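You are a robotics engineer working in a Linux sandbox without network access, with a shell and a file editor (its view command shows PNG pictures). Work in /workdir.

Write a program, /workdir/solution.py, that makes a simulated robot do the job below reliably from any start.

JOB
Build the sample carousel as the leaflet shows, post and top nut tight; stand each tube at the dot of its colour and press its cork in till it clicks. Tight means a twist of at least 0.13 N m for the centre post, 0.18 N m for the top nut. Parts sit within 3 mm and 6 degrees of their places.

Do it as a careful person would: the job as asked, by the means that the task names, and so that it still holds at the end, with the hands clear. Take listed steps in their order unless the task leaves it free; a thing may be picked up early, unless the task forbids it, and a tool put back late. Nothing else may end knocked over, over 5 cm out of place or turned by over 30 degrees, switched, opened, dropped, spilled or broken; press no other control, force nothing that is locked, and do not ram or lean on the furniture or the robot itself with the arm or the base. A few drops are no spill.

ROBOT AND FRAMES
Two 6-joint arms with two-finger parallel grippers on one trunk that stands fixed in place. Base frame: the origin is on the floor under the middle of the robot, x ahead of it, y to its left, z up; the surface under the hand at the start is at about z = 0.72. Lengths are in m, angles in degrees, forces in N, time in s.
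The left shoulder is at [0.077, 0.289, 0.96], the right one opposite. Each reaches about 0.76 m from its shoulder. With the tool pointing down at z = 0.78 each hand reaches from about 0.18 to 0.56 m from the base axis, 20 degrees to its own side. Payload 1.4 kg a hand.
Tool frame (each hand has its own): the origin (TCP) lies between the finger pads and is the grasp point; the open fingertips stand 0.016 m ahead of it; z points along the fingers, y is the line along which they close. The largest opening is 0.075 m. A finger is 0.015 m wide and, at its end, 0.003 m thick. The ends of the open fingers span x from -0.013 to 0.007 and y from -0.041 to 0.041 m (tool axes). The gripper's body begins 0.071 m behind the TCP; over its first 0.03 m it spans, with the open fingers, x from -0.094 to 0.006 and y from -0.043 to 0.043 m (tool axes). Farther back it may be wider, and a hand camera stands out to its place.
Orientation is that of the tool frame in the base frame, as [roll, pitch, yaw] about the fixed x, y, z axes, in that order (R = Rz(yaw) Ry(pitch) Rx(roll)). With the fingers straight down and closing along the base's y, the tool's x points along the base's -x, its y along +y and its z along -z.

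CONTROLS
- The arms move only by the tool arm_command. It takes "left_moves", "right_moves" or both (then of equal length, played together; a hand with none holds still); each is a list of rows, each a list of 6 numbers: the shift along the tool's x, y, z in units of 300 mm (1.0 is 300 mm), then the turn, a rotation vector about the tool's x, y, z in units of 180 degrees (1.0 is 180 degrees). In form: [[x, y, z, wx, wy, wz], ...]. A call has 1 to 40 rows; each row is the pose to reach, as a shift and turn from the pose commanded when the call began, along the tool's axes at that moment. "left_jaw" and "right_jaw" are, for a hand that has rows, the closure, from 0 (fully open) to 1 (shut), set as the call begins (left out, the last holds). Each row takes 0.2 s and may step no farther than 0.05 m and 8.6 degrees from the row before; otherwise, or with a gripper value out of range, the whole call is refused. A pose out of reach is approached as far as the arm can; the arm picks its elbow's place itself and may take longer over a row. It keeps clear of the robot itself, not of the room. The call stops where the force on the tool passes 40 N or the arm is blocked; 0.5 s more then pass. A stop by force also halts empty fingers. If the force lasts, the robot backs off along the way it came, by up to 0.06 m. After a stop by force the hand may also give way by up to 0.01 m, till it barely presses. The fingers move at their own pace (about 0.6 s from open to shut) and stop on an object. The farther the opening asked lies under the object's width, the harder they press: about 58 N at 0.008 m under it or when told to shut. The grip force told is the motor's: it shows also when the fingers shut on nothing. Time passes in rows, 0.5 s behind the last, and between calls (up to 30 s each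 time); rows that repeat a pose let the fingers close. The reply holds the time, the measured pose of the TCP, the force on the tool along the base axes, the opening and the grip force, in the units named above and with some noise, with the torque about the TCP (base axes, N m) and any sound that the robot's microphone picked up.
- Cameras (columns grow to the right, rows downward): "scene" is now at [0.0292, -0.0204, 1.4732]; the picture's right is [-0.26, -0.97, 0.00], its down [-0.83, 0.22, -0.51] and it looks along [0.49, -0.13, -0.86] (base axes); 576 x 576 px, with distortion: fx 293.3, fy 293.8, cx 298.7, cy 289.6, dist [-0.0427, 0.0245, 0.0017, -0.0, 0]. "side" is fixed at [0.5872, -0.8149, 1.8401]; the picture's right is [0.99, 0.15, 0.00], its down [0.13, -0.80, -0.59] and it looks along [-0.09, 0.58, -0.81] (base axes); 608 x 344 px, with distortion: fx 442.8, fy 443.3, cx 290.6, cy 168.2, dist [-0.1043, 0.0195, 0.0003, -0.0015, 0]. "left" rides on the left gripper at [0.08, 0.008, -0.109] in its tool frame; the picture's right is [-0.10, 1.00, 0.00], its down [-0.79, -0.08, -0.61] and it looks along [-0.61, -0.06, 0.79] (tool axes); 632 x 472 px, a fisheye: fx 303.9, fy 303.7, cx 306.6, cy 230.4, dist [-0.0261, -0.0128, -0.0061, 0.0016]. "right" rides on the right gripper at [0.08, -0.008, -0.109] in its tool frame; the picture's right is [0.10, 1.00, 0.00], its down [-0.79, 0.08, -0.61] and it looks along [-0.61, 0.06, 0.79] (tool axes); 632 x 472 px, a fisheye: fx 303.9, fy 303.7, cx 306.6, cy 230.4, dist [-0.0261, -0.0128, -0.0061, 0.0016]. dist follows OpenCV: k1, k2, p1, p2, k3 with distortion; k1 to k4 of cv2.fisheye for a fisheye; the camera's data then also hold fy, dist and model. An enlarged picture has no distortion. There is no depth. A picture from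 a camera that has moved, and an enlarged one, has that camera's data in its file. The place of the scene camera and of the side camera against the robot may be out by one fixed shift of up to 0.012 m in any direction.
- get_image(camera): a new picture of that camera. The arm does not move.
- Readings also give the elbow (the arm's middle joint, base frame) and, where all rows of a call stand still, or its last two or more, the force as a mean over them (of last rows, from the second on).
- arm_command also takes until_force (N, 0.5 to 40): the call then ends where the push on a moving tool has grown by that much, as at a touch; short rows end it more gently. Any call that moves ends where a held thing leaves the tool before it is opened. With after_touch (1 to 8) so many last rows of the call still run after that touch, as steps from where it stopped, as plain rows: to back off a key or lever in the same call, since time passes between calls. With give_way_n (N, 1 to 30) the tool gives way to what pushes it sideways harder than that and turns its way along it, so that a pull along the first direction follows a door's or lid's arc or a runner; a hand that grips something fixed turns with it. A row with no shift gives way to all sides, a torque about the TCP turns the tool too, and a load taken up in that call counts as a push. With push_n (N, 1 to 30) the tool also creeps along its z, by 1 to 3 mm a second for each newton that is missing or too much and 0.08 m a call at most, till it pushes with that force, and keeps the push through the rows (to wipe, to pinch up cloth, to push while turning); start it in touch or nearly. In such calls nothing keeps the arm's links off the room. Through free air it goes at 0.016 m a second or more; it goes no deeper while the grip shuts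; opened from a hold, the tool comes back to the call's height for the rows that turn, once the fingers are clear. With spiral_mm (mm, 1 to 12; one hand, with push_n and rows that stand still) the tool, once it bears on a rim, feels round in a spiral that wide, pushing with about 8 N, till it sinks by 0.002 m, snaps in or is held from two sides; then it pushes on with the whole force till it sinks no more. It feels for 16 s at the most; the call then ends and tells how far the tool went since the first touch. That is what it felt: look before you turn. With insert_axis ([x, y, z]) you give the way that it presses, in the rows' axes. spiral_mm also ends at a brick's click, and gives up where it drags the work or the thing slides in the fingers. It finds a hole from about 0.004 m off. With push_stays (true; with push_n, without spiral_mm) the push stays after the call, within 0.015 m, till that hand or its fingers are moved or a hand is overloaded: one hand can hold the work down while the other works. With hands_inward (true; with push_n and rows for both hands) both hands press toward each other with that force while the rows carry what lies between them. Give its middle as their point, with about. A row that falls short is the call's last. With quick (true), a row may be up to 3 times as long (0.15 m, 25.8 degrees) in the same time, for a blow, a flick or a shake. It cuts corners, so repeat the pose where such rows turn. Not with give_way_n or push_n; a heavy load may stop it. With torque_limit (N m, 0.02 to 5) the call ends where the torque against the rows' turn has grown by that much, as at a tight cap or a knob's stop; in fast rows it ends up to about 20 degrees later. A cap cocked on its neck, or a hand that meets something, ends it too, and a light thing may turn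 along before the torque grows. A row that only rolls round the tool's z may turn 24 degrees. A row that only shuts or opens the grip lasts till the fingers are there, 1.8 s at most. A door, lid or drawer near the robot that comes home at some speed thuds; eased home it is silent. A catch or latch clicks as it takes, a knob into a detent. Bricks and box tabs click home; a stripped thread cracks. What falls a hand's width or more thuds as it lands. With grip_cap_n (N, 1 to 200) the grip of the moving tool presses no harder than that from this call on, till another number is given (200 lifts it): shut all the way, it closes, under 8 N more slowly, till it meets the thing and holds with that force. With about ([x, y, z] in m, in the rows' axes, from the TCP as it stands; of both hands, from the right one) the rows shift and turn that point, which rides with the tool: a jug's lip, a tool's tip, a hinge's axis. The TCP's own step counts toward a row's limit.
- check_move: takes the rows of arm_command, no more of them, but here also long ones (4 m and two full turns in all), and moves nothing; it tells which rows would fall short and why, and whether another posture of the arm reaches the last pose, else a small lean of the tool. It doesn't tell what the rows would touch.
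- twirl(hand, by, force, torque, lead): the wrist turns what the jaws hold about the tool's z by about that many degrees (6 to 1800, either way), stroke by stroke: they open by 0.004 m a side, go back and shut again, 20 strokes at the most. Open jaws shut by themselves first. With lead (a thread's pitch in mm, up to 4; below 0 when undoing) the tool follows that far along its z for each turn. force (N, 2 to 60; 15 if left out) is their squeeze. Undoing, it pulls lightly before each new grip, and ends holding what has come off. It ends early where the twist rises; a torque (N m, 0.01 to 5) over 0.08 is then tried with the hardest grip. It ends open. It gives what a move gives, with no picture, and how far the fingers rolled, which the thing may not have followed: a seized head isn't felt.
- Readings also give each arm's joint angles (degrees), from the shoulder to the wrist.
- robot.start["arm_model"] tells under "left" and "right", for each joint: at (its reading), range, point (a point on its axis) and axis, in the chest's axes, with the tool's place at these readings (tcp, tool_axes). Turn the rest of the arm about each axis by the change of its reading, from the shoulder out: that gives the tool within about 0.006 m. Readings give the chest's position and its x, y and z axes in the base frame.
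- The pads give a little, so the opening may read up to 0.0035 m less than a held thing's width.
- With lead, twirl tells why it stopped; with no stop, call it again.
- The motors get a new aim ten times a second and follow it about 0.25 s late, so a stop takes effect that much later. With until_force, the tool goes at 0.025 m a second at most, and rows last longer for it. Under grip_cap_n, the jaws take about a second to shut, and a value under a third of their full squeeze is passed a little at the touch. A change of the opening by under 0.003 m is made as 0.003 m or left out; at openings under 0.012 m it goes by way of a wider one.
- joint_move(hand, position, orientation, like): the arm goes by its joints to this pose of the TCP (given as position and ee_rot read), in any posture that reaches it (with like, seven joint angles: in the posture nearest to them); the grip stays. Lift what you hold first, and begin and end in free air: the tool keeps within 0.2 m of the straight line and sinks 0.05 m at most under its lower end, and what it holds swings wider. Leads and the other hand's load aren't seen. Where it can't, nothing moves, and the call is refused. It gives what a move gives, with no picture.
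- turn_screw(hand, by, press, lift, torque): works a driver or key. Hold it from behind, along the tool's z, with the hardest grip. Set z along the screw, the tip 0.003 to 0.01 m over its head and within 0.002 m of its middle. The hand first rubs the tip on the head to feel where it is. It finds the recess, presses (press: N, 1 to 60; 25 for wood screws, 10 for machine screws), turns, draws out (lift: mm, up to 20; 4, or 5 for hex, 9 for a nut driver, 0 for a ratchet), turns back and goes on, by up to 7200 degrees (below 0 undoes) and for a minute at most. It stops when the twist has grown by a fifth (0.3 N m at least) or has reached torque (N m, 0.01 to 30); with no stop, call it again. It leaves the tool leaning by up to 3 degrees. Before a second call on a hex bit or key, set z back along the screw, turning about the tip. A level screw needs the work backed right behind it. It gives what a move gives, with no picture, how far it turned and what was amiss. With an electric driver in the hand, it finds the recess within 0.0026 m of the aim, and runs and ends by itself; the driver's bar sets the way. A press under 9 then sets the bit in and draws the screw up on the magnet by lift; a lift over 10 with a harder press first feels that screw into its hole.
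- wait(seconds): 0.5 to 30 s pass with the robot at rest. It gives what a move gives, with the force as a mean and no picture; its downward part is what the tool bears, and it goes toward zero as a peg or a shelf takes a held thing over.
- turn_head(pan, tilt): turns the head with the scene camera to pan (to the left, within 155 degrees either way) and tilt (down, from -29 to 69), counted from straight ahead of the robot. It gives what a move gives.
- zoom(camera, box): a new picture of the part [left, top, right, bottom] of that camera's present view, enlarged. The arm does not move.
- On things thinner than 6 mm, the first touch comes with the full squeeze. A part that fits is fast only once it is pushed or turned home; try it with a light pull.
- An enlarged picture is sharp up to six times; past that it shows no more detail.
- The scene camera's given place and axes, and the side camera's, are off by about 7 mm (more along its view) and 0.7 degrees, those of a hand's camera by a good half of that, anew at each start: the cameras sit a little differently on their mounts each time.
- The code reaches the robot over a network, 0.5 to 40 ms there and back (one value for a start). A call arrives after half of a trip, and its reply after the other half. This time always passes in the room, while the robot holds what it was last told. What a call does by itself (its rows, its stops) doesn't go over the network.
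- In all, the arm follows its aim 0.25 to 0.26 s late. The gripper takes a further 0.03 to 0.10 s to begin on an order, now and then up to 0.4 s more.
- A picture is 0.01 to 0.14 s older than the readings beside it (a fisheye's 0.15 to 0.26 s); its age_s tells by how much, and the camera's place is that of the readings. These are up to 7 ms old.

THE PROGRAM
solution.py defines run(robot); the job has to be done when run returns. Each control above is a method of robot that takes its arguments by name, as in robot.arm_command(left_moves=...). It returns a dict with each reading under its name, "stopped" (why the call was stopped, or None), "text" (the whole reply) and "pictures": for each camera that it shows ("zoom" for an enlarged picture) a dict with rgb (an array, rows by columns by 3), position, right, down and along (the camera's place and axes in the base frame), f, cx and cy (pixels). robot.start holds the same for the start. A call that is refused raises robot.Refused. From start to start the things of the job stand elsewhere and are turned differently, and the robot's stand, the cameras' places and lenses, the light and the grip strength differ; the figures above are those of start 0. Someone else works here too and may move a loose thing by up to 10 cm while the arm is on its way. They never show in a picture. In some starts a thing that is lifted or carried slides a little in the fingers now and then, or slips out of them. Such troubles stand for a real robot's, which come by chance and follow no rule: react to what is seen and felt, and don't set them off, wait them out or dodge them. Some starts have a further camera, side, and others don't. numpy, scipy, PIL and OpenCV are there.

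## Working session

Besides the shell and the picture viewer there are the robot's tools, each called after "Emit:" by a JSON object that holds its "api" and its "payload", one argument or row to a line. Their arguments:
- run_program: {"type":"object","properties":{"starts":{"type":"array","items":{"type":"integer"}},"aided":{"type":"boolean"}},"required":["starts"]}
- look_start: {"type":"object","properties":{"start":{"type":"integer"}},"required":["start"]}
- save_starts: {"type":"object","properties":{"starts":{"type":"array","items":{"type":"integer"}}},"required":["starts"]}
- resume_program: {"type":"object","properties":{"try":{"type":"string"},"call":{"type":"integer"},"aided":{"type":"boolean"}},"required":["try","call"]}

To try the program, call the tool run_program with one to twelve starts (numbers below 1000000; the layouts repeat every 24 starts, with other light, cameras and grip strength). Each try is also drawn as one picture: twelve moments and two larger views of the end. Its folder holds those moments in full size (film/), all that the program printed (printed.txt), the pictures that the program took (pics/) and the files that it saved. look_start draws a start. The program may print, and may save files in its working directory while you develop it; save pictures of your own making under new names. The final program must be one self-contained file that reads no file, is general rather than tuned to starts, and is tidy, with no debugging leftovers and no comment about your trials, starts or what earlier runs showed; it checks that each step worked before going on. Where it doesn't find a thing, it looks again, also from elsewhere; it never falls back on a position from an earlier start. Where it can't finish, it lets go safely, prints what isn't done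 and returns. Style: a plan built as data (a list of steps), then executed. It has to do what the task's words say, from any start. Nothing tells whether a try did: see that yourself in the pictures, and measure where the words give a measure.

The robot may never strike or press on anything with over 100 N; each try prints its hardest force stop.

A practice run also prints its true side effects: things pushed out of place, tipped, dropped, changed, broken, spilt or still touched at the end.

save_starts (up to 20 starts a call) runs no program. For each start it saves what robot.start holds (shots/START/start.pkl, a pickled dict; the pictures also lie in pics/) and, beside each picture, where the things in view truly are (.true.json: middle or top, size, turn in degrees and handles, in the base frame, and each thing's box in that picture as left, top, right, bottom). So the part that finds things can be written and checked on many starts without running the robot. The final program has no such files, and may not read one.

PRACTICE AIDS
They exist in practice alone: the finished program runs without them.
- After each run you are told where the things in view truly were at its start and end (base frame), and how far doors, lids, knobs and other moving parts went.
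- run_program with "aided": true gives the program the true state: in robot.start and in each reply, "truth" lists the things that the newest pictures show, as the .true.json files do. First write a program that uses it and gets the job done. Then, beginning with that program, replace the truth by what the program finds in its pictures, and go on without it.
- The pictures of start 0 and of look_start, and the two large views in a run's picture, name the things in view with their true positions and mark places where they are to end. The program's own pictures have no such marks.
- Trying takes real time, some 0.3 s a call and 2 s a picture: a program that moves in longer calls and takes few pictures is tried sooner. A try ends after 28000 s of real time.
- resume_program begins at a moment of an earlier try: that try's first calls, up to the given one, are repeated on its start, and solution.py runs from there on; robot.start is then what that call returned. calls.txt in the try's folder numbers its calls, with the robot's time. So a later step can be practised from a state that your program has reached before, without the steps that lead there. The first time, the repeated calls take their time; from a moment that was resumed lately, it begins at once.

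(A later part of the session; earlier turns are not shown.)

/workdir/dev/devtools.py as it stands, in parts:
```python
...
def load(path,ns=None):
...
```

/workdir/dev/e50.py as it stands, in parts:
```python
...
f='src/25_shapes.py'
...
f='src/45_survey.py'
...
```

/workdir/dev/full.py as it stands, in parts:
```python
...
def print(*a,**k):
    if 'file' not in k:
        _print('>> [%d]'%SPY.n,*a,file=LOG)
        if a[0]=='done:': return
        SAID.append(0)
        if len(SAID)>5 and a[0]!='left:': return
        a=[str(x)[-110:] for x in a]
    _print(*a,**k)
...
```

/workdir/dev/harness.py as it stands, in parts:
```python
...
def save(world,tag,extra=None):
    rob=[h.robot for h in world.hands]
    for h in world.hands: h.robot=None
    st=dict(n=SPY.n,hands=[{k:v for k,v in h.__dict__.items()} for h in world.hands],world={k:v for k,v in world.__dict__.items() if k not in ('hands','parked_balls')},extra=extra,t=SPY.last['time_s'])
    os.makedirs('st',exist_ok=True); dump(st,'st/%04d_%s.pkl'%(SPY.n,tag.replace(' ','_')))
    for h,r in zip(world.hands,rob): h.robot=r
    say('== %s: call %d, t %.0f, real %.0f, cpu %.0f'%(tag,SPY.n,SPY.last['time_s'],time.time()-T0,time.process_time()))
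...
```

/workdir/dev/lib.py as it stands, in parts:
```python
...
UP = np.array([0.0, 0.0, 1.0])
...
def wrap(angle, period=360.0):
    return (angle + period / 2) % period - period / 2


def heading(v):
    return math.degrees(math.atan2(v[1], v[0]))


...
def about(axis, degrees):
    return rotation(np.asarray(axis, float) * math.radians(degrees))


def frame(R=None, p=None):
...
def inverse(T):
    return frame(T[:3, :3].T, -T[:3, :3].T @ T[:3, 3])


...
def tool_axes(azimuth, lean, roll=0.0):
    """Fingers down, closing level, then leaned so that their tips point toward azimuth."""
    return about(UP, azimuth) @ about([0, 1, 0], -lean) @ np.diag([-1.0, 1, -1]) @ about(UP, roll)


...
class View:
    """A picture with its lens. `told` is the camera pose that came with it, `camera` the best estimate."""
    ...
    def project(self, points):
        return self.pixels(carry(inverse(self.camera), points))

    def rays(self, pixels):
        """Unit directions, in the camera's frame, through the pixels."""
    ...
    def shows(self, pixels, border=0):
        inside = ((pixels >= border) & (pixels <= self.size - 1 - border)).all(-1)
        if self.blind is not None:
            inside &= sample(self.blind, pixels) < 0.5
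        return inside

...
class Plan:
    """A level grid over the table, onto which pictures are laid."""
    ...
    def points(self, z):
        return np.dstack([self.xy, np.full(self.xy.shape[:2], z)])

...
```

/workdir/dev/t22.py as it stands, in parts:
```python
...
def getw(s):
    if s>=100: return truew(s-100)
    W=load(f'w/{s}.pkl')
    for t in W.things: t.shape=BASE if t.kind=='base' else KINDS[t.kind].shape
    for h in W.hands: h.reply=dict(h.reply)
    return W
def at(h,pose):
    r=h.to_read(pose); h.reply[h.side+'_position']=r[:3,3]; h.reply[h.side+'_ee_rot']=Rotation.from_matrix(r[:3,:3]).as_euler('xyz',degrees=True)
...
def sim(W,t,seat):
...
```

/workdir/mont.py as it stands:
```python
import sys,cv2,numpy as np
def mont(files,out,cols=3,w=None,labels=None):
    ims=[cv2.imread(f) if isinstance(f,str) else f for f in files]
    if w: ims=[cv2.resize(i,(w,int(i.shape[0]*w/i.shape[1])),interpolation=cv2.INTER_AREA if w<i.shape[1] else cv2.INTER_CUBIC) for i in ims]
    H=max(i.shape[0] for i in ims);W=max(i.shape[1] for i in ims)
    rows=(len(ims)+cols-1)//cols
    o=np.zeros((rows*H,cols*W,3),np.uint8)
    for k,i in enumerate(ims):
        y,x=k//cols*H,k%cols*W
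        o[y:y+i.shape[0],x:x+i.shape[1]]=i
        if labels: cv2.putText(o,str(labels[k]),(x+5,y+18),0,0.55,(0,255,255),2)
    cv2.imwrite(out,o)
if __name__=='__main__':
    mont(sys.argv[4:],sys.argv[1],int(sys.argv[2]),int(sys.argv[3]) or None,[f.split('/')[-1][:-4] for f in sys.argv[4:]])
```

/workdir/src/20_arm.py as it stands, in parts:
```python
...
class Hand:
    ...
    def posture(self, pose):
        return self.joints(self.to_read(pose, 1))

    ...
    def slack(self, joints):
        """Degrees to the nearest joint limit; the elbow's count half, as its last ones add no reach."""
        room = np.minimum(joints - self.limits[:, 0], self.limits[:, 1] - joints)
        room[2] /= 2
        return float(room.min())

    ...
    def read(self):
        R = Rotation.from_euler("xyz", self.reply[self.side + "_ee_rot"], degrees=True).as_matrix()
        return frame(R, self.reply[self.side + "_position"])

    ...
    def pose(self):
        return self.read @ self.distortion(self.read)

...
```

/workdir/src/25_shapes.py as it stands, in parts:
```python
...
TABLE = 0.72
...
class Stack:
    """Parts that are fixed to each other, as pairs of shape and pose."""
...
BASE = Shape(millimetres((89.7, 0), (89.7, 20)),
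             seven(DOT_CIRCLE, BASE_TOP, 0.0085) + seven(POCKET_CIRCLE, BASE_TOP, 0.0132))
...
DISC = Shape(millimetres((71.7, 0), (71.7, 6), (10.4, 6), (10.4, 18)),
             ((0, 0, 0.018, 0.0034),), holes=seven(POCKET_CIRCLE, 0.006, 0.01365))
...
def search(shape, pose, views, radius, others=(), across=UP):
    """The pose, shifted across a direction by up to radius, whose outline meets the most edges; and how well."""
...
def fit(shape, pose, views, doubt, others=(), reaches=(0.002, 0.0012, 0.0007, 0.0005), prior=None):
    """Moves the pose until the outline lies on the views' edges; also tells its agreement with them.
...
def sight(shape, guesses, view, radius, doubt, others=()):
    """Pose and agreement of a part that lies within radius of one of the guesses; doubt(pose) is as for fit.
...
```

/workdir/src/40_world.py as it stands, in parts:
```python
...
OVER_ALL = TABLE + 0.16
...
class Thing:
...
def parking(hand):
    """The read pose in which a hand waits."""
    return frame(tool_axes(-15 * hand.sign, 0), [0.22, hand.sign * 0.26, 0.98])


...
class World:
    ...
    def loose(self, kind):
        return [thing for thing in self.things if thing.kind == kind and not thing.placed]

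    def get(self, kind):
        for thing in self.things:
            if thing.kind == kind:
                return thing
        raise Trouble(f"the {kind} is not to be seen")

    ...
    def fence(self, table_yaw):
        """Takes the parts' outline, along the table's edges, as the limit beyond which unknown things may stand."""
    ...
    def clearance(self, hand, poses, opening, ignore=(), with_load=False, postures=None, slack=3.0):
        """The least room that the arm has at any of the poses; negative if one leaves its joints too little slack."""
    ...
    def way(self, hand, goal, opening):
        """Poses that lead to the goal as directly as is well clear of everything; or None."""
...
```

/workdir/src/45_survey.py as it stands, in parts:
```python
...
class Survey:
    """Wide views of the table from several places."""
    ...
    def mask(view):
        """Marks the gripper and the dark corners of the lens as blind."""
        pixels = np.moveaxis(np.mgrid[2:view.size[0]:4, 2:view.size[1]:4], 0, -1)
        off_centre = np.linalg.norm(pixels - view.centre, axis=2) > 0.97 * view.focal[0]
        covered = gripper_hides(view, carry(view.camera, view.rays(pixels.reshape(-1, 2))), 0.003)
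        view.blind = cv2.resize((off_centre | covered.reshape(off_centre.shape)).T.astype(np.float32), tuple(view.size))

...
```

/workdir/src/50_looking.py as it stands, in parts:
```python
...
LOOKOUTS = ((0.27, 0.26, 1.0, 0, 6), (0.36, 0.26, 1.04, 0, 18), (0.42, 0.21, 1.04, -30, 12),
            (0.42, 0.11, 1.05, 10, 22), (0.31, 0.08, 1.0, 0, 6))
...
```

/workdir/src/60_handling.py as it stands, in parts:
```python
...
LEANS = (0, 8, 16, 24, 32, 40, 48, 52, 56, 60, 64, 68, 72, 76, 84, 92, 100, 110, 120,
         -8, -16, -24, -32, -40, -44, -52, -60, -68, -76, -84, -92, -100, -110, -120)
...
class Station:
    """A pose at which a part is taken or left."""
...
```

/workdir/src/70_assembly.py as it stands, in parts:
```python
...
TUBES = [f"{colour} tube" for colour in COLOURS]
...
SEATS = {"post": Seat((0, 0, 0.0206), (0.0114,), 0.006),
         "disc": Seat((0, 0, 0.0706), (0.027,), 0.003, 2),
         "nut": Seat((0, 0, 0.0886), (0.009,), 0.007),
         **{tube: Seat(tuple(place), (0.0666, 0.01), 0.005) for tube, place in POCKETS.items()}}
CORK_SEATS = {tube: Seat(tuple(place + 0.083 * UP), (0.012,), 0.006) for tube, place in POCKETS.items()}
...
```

View /workdir/m.png

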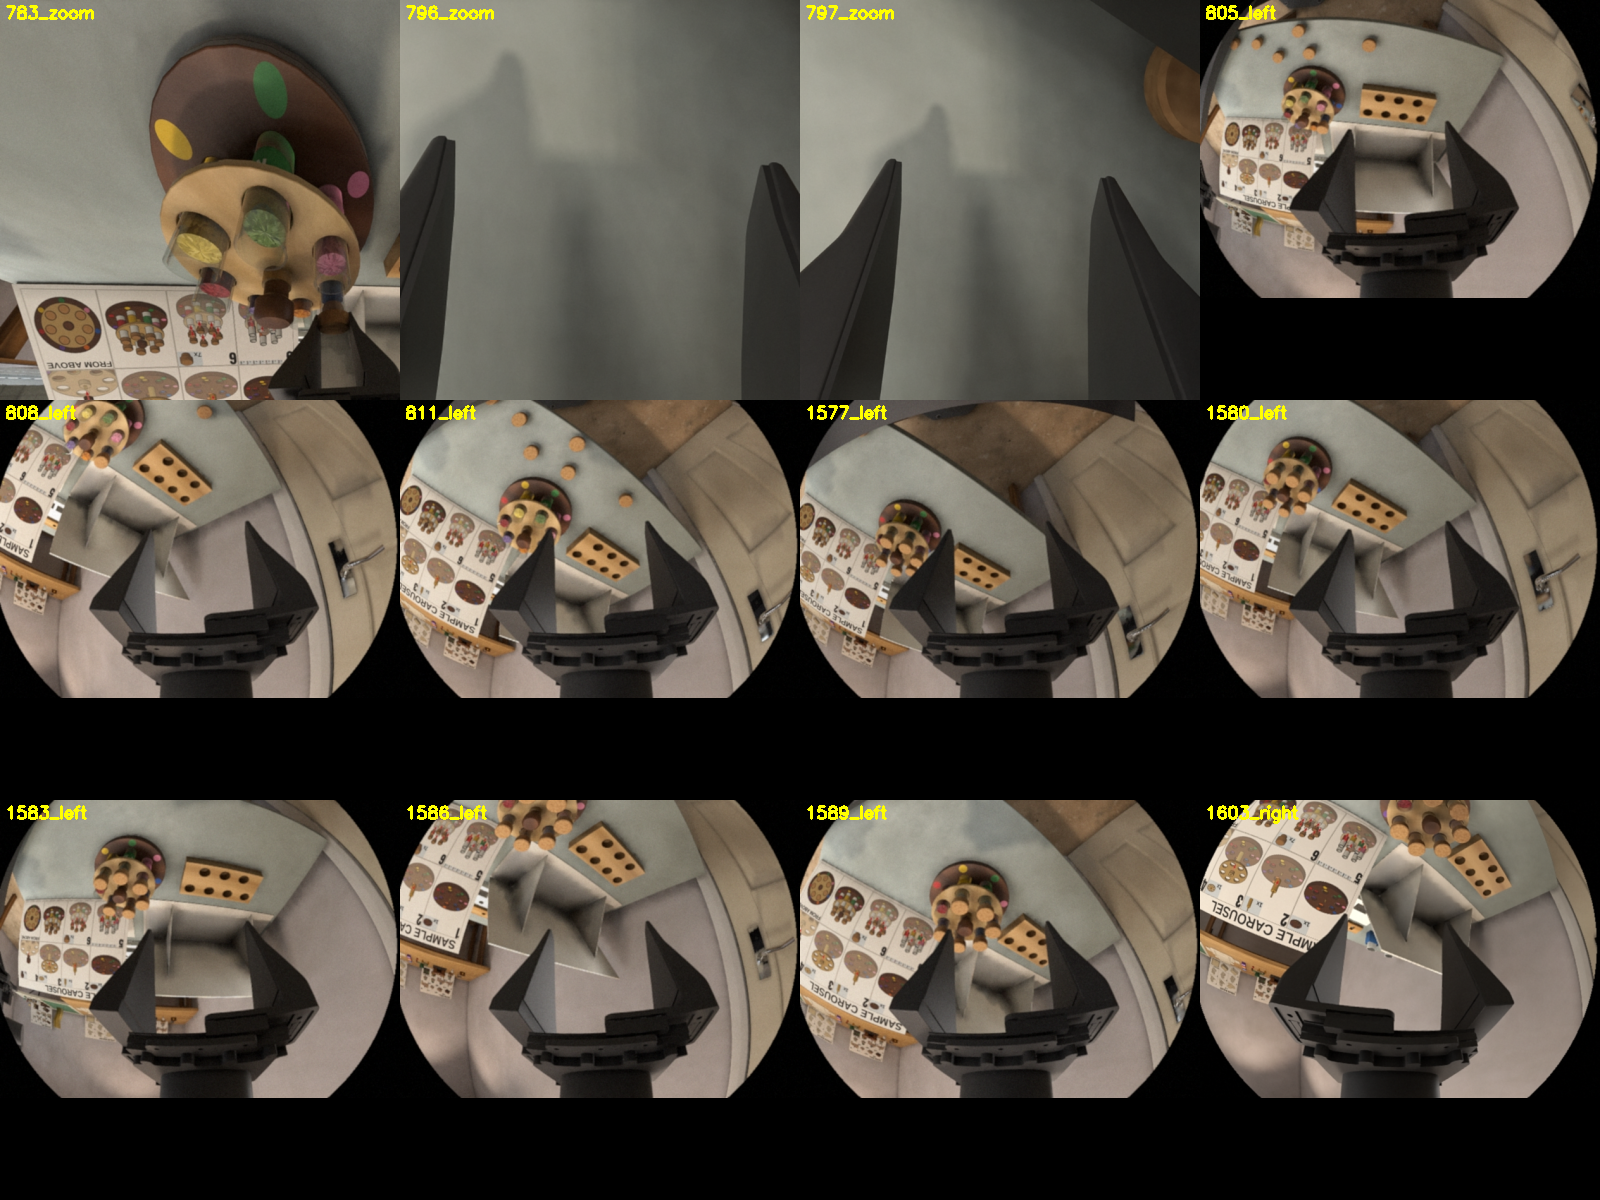

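```bash
cd /workdir; P=runs/036_start148/pics; python3 mont.py m.png 4 400 $P/{816_right,819_right,822_right,857_right,1594_right,1597_right,1600_right,1606_right,1553_right,1556_right,1559_right,1542_left}.png; python3 - <<'EOF'
from PIL import Image
m=Image.open('/workdir/m.png'); o=Image.new('RGB',(1600,900))
for i in range(3): o.paste(m.crop((0,400*i,1600,400*i+300)),(0,300*i))
o.save('/workdir/m.png')
EOF
```

```text
(no output)
```

View /workdir/m.png

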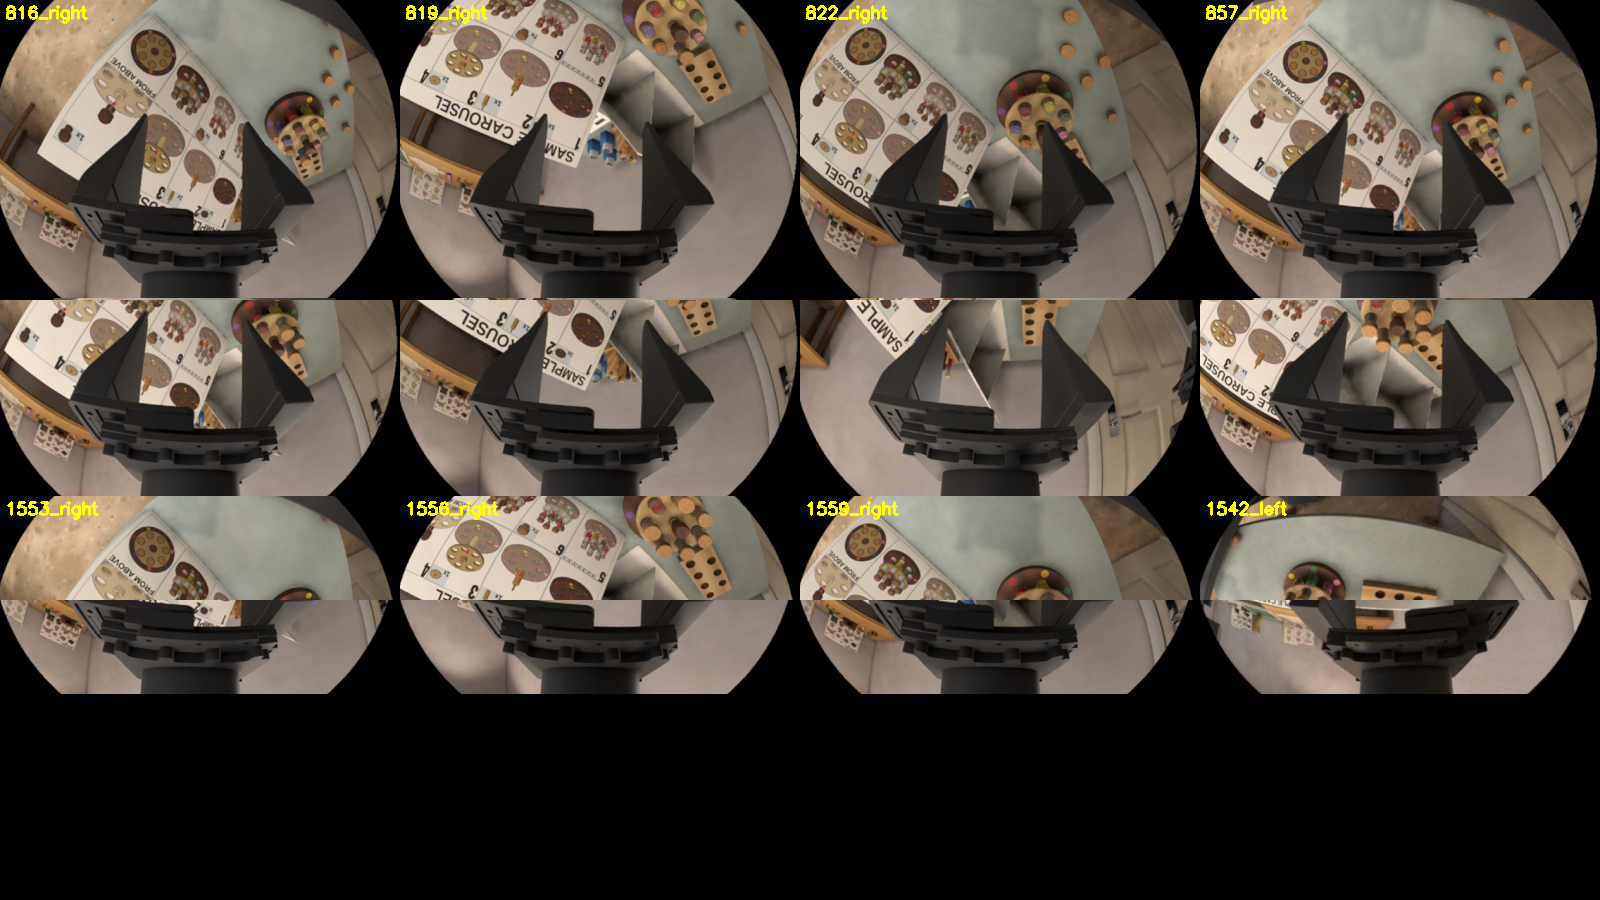

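```bash
cd /workdir/dev; cat > t92.py <<'EOF'
from t22 import *
import json,glob
from PIL import Image
def pic(f):
    d=json.load(open(f[:-4]+'.json')); d['rgb']=np.array(Image.open(f).convert('RGB')); return View(d,'x')
def hit(v,px,z):
    r=v.camera[:3,:3]@v.rays([px])[0]; o=v.camera[:3,3]; return o+r*(z-o[2])/r[2]
if __name__=='__main__':
    P='../runs/036_start148/pics/'
    v=pic(P+'1542_left.png'); print(hit(v,(37*1.58,44*1.58),.74))
    v=pic(P+'805_left.png'); print([hit(v,(x*1.58,y*1.58),.74).round(3) for x,y in ((37,44),(58,42),(97,32),(79,56),(109,51),(168,44))])
    v=pic(P+'797_zoom.png'); print(hit(v,(400*1.58,90*1.58),.74),hit(v,(200*1.58,150*1.58),.74))
    W=getw(104); out=[]
    for aside in (0,.05,-.04):
        plan=Plan((0.05,-.5),(.8,.65),.005); n=np.zeros(plan.xy.shape[:2])
        for h in W.hands:
            for x,y,z,az,lean in LOOKOUTS:
                v=copy.copy(h.lens); v.tool=frame(tool_axes(az*h.sign,lean),[x,(y+aside)*h.sign,z]); v.camera=v.tool@h.eye; v.opening=.075; Survey.mask(v)
                n+=v.shows(v.project(plan.points(.74)),3)
        out.append(n)
        print(aside); print('     '+' '.join('%3d'%(y*100) for y in plan.xy[0,::10,1]))
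        for i in range(6,56,6): print('%.2f'%plan.xy[i,0,0],' '.join('%3d'%k for k in n[i,::10]))
EOF
python3 t92.py
```

```text
[ 0.1376 -0.0473  0.74  ]
[array([ 0.138, -0.048,  0.74 ]), array([0.2  , 0.007, 0.74 ]), array([0.271, 0.102, 0.74 ]), array([0.276, 0.02 , 0.74 ]), array([0.326, 0.089, 0.74 ]), array([0.401, 0.202, 0.74 ])]
[ 0.1456 -0.0455  0.74  ] [ 0.1845 -0.0809  0.74  ]
0
     -50 -45 -40 -35 -30 -25 -20 -14  -9  -4   0   5   9  15  20  25  30  35  40  45  50  55  60
0.08   0   0   0   0   0   0   0   0   0   0   0   0   0   0   0   0   0   0   0   0   0   0   0
0.11   0   0   0   0   0   0   0   0   0   0   0   0   0   0   0   0   0   0   0   0   0   0   0
0.14   0   0   0   1   1   1   0   0   1   2   2   1   1   0   0   0   0   0   0   0   0   0   0
0.17   2   2   1   1   1   1   2   3   4   3   3   3   4   3   2   1   1   1   1   2   2   1   1
0.20   2   2   2   2   2   3   3   4   4   5   4   5   4   4   3   3   2   2   2   2   2   2   1
0.23   2   2   2   3   4   4   5   5   6   6   6   6   6   5   5   4   4   3   2   2   2   2   2
0.26   2   2   3   4   4   5   5   5   6   6   6   6   6   5   5   5   4   4   3   2   2   2   2
0.29   2   3   4   4   5   5   5   6   7   8   8   8   7   6   5   5   5   4   4   3   2   2   2
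0.32   4   4   4   5   5   5   6   7   8   8   8   8   8   7   6   5   5   5   4   4   5   3   2
0.05
     -50 -45 -40 -35 -30 -25 -20 -14  -9  -4   0   5   9  15  20  25  30  35  40  45  50  55  60
0.08   0   0   0   0   0   0   0   0   0   0   0   0   0   0   0   0   0   0   0   0   0   0   0
0.11   0   0   0   0   0   0   0   0   0   0   0   0   0   0   0   0   0   0   0   0   0   0   0
0.14   0   0   0   0   1   1   1   1   1   1   1   1   1   1   0   0   0   0   0   0   0   0   0
0.17   2   1   1   1   1   2   2   2   3   4   4   5   3   2   2   2   1   1   1   1   2   2   1
0.20   2   2   2   2   2   2   3   3   5   5   6   5   5   3   3   2   2   2   2   2   2   2   2
0.23   2   2   3   3   3   4   4   6   6   6   6   6   6   6   4   4   3   3   3   2   2   2   2
0.26   2   3   3   3   4   4   5   6   6   6   6   6   6   6   5   4   4   3   3   3   2   2   2
0.29   3   3   3   4   4   5   6   7   7   7   8   7   7   7   6   5   4   4   3   3   3   2   2
0.32   3   3   4   4   5   6   7   7   7   8   8   8   7   7   7   6   5   4   4   4   3   4   3
-0.04
     -50 -45 -40 -35 -30 -25 -20 -14  -9  -4   0   5   9  15  20  25  30  35  40  45  50  55  60
0.08   0   0   0   0   0   0   0   0   0   0   0   0   0   0   0   0   0   0   0   0   0   0   0
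0.11   0   0   0   0   0   0   0   0   0   0   1   0   0   0   0   0   0   0   0   0   0   0   0
0.14   0   0   0   0   0   0   0   0   0   2   2   2   0   0   0   0   0   0   0   0   0   0   0
0.17   1   2   1   1   1   1   2   4   3   3   2   2   3   4   2   1   1   1   2   2   2   1   1
0.20   2   2   2   2   4   3   4   4   4   4   4   4   4   4   4   3   4   2   2   2   2   2   1
0.23   2   2   2   4   4   5   5   5   5   6   6   6   5   5   5   5   4   4   2   2   2   2   1
0.26   2   2   4   4   5   5   5   5   5   6   8   6   5   5   5   5   5   4   4   2   2   2   2
0.29   2   4   4   5   5   5   5   5   7   8   8   8   7   5   5   5   5   5   4   3   2   2   2
0.32   4   5   5   5   5   5   5   7   8   8   8   8   8   7   5   5   5   5   5   5   4   2   2
```

```bash
cd /workdir; P=runs/036_start148/pics; python3 mont.py m.png 6 266 $P/{831,878,881,882,923,924,1069,1083,1084,1088,1136,1175,1176,1181,1182,1344,1382,1383}_zoom.png; cd dev; cat > t93.py <<'EOF'
from t23 import *
for p in ((.15,-.045),(.14,-.047),(.13,-.05),(.15,-.15),(.14,-.25),(.16,.1)):
    W=getw(104)
    for h in W.hands: at(h,parking(h))
    for name in ['post','disc','nut']+TUBES:
        t=W.get(name); t.pose=SEATS[name].pose(W); t.placed=True
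    t=W.loose('cork')[0]; t.pose=frame(p=[*p,TABLE]); W.fence(0); t0=time.time()
    here=Station(W,t,t.pose); print(p,[(h.side[0],l,round(here.hold(h,l).mark)) for h in W.hands for l in LEANS if here.hold(h,l).mark>-99])
    print('   ',sim(W,t,CORK_SEATS['red tube']),'%.0fs'%(time.time()-t0))
W=getw(104); W.floor=OVER_ALL
for h in W.hands:
  at(h,parking(h))
  for x,y,z,az,lean in ((.3,.1,.95,0,-24),(.3,.1,.95,-30,-24),(.3,.14,.93,0,-30),(.3,.14,.93,-20,-30),(.28,.14,.95,-20,-20),(.28,.2,.95,-10,-20)):
    P=frame(tool_axes(az*h.sign,lean),[x,y*h.sign,z]); print(h.side,x,y,z,az,lean,h.posture(P).round(),round(h.slack(h.posture(P))),round(W.clearance(h,[P],.075)*1e3),bool(W.way(h,P,.075)))
EOF
python3 t93.py
```

```text
(0.15, -0.045) []
    FAIL 4s
(0.14, -0.047) []
    FAIL 4s
(0.13, -0.05) []
    FAIL 4s
(0.15, -0.15) []
    FAIL 4s
(0.14, -0.25) []
    FAIL 3s
(0.16, 0.1) []
    FAIL 4s
left 0.3 0.1 0.95 0 -24 [30. 36. 72. 93. 78. 28.] -5 -1000 False
left 0.3 0.1 0.95 -30 -24 [37. 42. 63. 99. 87.  7.] -11 -1000 False
left 0.3 0.14 0.93 0 -30 [24. 38. 77. 92. 78. 21.] -4 -1000 False
left 0.3 0.14 0.93 -20 -30 [30. 41. 72. 96. 85.  8.] -8 -1000 False
left 0.28 0.14 0.95 -20 -20 [32. 28. 84. 88. 86. 11.] 0 -1000 False
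left 0.28 0.2 0.95 -10 -20 [20. 21. 93. 86. 86. 10.] 2 -1000 False
right 0.3 0.1 0.95 0 -24 [30. 36. 72. 93. 78. 28.] -5 -1000 False
right 0.3 0.1 0.95 -30 -24 [37. 42. 63. 99. 87.  7.] -11 -1000 False
right 0.3 0.14 0.93 0 -30 [24. 38. 77. 92. 78. 21.] -4 -1000 False
right 0.3 0.14 0.93 -20 -30 [30. 41. 72. 96. 85.  8.] -8 -1000 False
right 0.28 0.14 0.95 -20 -20 [32. 28. 84. 88. 86. 11.] 0 -1000 False
right 0.28 0.2 0.95 -10 -20 [20. 21. 93. 86. 86. 10.] 2 -1000 False
```

View /workdir/m.png

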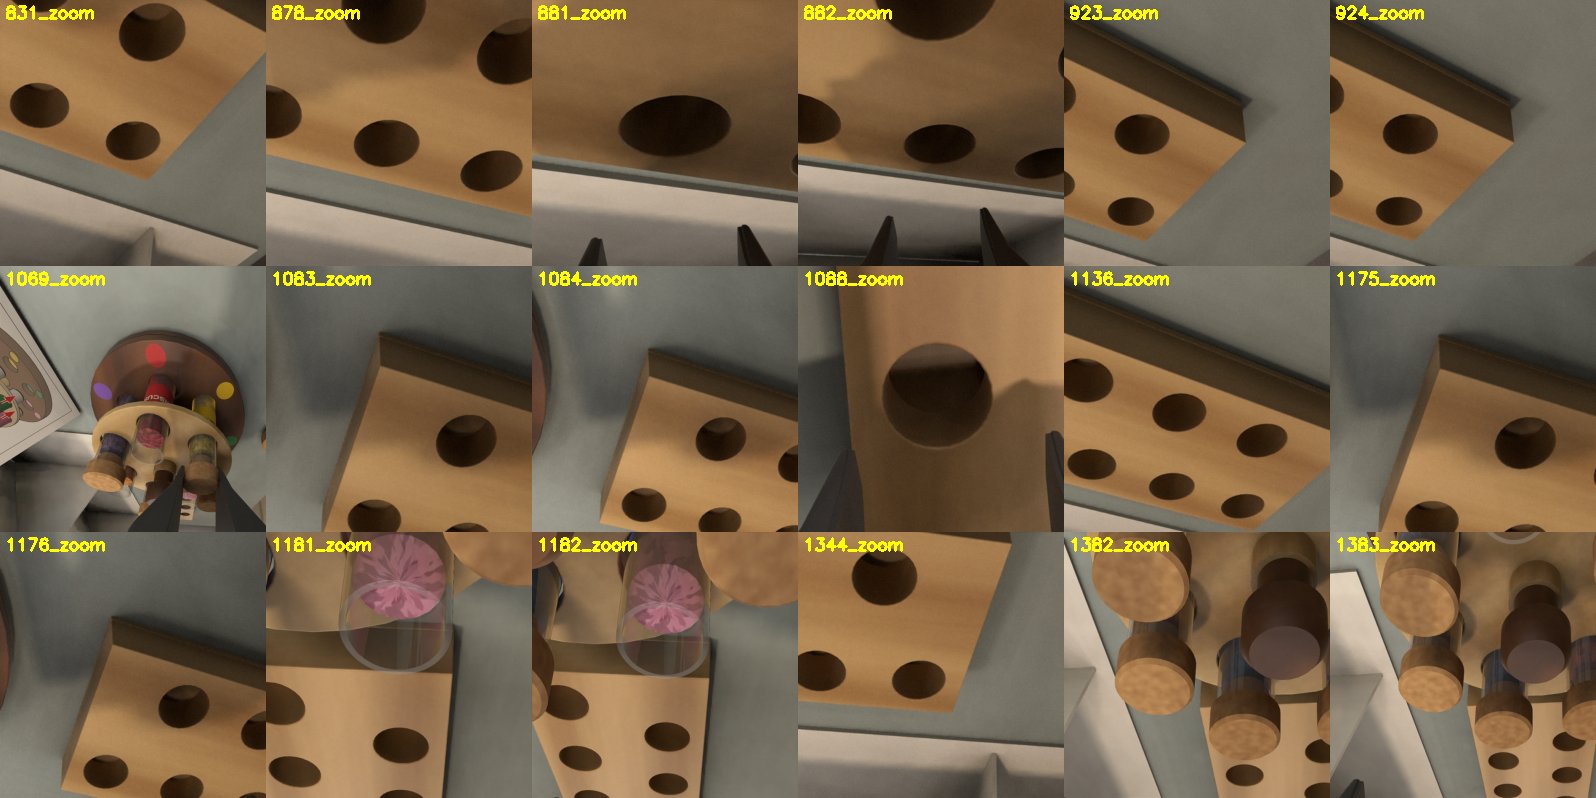

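```bash
cd /workdir/dev; cat > t94.py <<'EOF'
from t92 import *
P='../runs/036_start151/pics/'
fs=sorted((f for f in glob.glob(P+'*_zoom.png') if 230<int(f.split('/')[-1].split('_')[0])<560),key=lambda f:int(f.split('/')[-1].split('_')[0]))
print([f.split('/')[-1][:3] for f in fs])
for f in fs[int(sys.argv[1])::2]:
    v=pic(f); best=None
    D=Thing('disc',DISC,np.eye(4)); st=Stack([(BASE,np.eye(4)),(DISC,frame(p=.0706*UP))])
    gs=[frame(about(UP,y),[.42,-.055,.72]) for y in (177,181,173,169,185)]
    p,s=sight(st,gs,v,.03,lambda _:[.02]*3+[.06,.06,.1])
    p,s=fit(st,p,[v],[.02]*3+[.06,.06,.1],reaches=(.004,.003,.002,.001))
    D.pose=p@frame(p=.0706*UP); b,sb=fit(BASE,p,[v],[.01]*3+[.04,.04,.1],[D],reaches=(.003,.002,.001,.0005))
    ds=[fit(DISC,b@frame(about(UP,y),.0706*UP),[v],[.001,.001,.002,.015,.015,.05]) for y in (-4,-2,0,2,4)]; d,sd=max(ds,key=lambda r:r[1])
    print(f.split('/')[-1][:3],'stack %.2f base %.2f disc %.2f'%(s,sb,sd),'base at',(b[:3,3]*1e3).round(),'yaw %.1f'%wrap(heading(b[:3,0])-180),'disc rel %.1f'%wrap(heading((inverse(b)@d)[:3,0]),360/7),flush=True)
EOF
(python3 t94.py 0 > /tmp/a0 & python3 t94.py 1 > /tmp/a1; wait); head -1 /tmp/a0; (tail -n+2 /tmp/a0; tail -n+2 /tmp/a1) | sort
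```

```text
['233', '236', '295', '325', '329', '338', '342', '343', '358', '359', '375', '380', '383', '389', '393', '394', '400', '406', '409', '466', '522']
233 stack 0.08 base 0.05 disc 0.08 base at [409. -56. 714.] yaw -2.9 disc rel -2.1
236 stack 0.14 base 0.92 disc -0.01 base at [422. -39. 715.] yaw -1.4 disc rel 4.3
295 stack 0.15 base 0.53 disc -0.01 base at [421. -42. 717.] yaw -2.5 disc rel -4.4
325 stack 0.18 base 0.93 disc -0.00 base at [416. -43. 715.] yaw -4.2 disc rel 0.0
329 stack 0.00 base 0.00 disc 0.00 base at [420. -55. 720.] yaw -3.0 disc rel -4.0
338 stack 0.78 base 0.78 disc 0.00 base at [429. -57. 711.] yaw -4.3 disc rel -4.0
342 stack 0.07 base 0.48 disc 0.03 base at [417. -43. 717.] yaw -3.3 disc rel 2.3
343 stack 0.06 base 0.39 disc 0.01 base at [417. -43. 718.] yaw -3.3 disc rel 1.8
358 stack 0.09 base 0.42 disc -0.01 base at [417. -44. 719.] yaw -3.3 disc rel 4.2
359 stack 0.08 base 0.46 disc -0.01 base at [419. -44. 715.] yaw -4.2 disc rel 0.1
375 stack 0.24 base 0.52 disc 0.29 base at [415. -45. 716.] yaw -2.8 disc rel 2.2
380 stack 0.30 base 0.47 disc 0.26 base at [415. -45. 718.] yaw -2.5 disc rel 2.2
383 stack 0.00 base 0.00 disc 0.00 base at [420. -55. 720.] yaw -3.0 disc rel -4.0
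389 stack 0.00 base 0.00 disc 0.00 base at [420. -55. 720.] yaw -3.0 disc rel -4.0
393 stack 0.12 base 0.09 disc 0.13 base at [419. -53. 719.] yaw -0.5 disc rel -4.1
394 stack 0.28 base 0.38 disc 0.63 base at [417. -44. 717.] yaw -2.9 disc rel 3.4
400 stack 0.31 base 0.40 disc 0.36 base at [413. -43. 717.] yaw -2.1 disc rel 2.9
406 stack 0.28 base 0.39 disc 0.35 base at [414. -44. 718.] yaw -2.2 disc rel 3.4
409 stack 0.28 base 0.79 disc 0.76 base at [417. -44. 716.] yaw -4.5 disc rel 4.6
466 stack 0.29 base 0.79 disc 0.76 base at [414. -44. 716.] yaw -4.2 disc rel 4.4
522 stack 0.30 base 0.55 disc 0.78 base at [412. -48. 718.] yaw -3.3 disc rel 3.4
```

```bash
cd /workdir; python3 - <<'EOF'
import glob,re,numpy as np,collections
S=collections.defaultdict(list)
for f in sorted(glob.glob('runs/03[0-5]_*/dev.log')):
    L=open(f).read().splitlines()
    for i,l in enumerate(L):
        m=re.search(r'fit (\w+)_recog (\S+)',l)
        if m and float(m[2])>.19:
            nxt=' '.join(L[i+1:i+7]); ok='closed w' in nxt
            S[m[1]].append((float(m[2]),f[5:17],l.split()[0],ok))
for k,v in S.items():
    v.sort(); print(k,len(v),'5%% %.2f'%v[len(v)//20][0],[(a,b[-4:],c,int(d)) for a,b,c,d in v if a<.4][:14] if k!='TUBE' else '')
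EOF
```

```text
POST 241 5% 0.32 [(0.21, 't102', '[271]', 0), (0.21, 't133', '[443]', 0), (0.23, 't101', '[187]', 0), (0.23, 't133', '[444]', 0), (0.23, 't133', '[90]', 0), (0.24, 't133', '[95]', 0), (0.25, 't133', '[394]', 0), (0.26, 't133', '[145]', 0), (0.26, 't133', '[299]', 0), (0.29, 't133', '[391]', 0), (0.29, 't133', '[91]', 0), (0.31, 't133', '[251]', 0), (0.32, 't101', '[317]', 0), (0.34, 't100', '[140]', 0)]
DISC 75 5% 0.40 [(0.2, 't123', '[231]', 0), (0.27, 't125', '[261]', 0), (0.3, 't125', '[528]', 0)]
NUT 57 5% 0.57 []
TUBE 507 5% 0.35 
CORK 380 5% 0.67 []
```

```bash
cd /workdir && wc -l src/*.py
```

```text
    17 src/00_head.py
   124 src/10_geometry.py
    99 src/15_view.py
   240 src/20_arm.py
   262 src/25_shapes.py
   135 src/30_calibration.py
   289 src/40_world.py
   208 src/45_survey.py
   218 src/50_looking.py
   327 src/60_handling.py
   243 src/70_assembly.py
   120 src/80_plan.py
  2282 total
```

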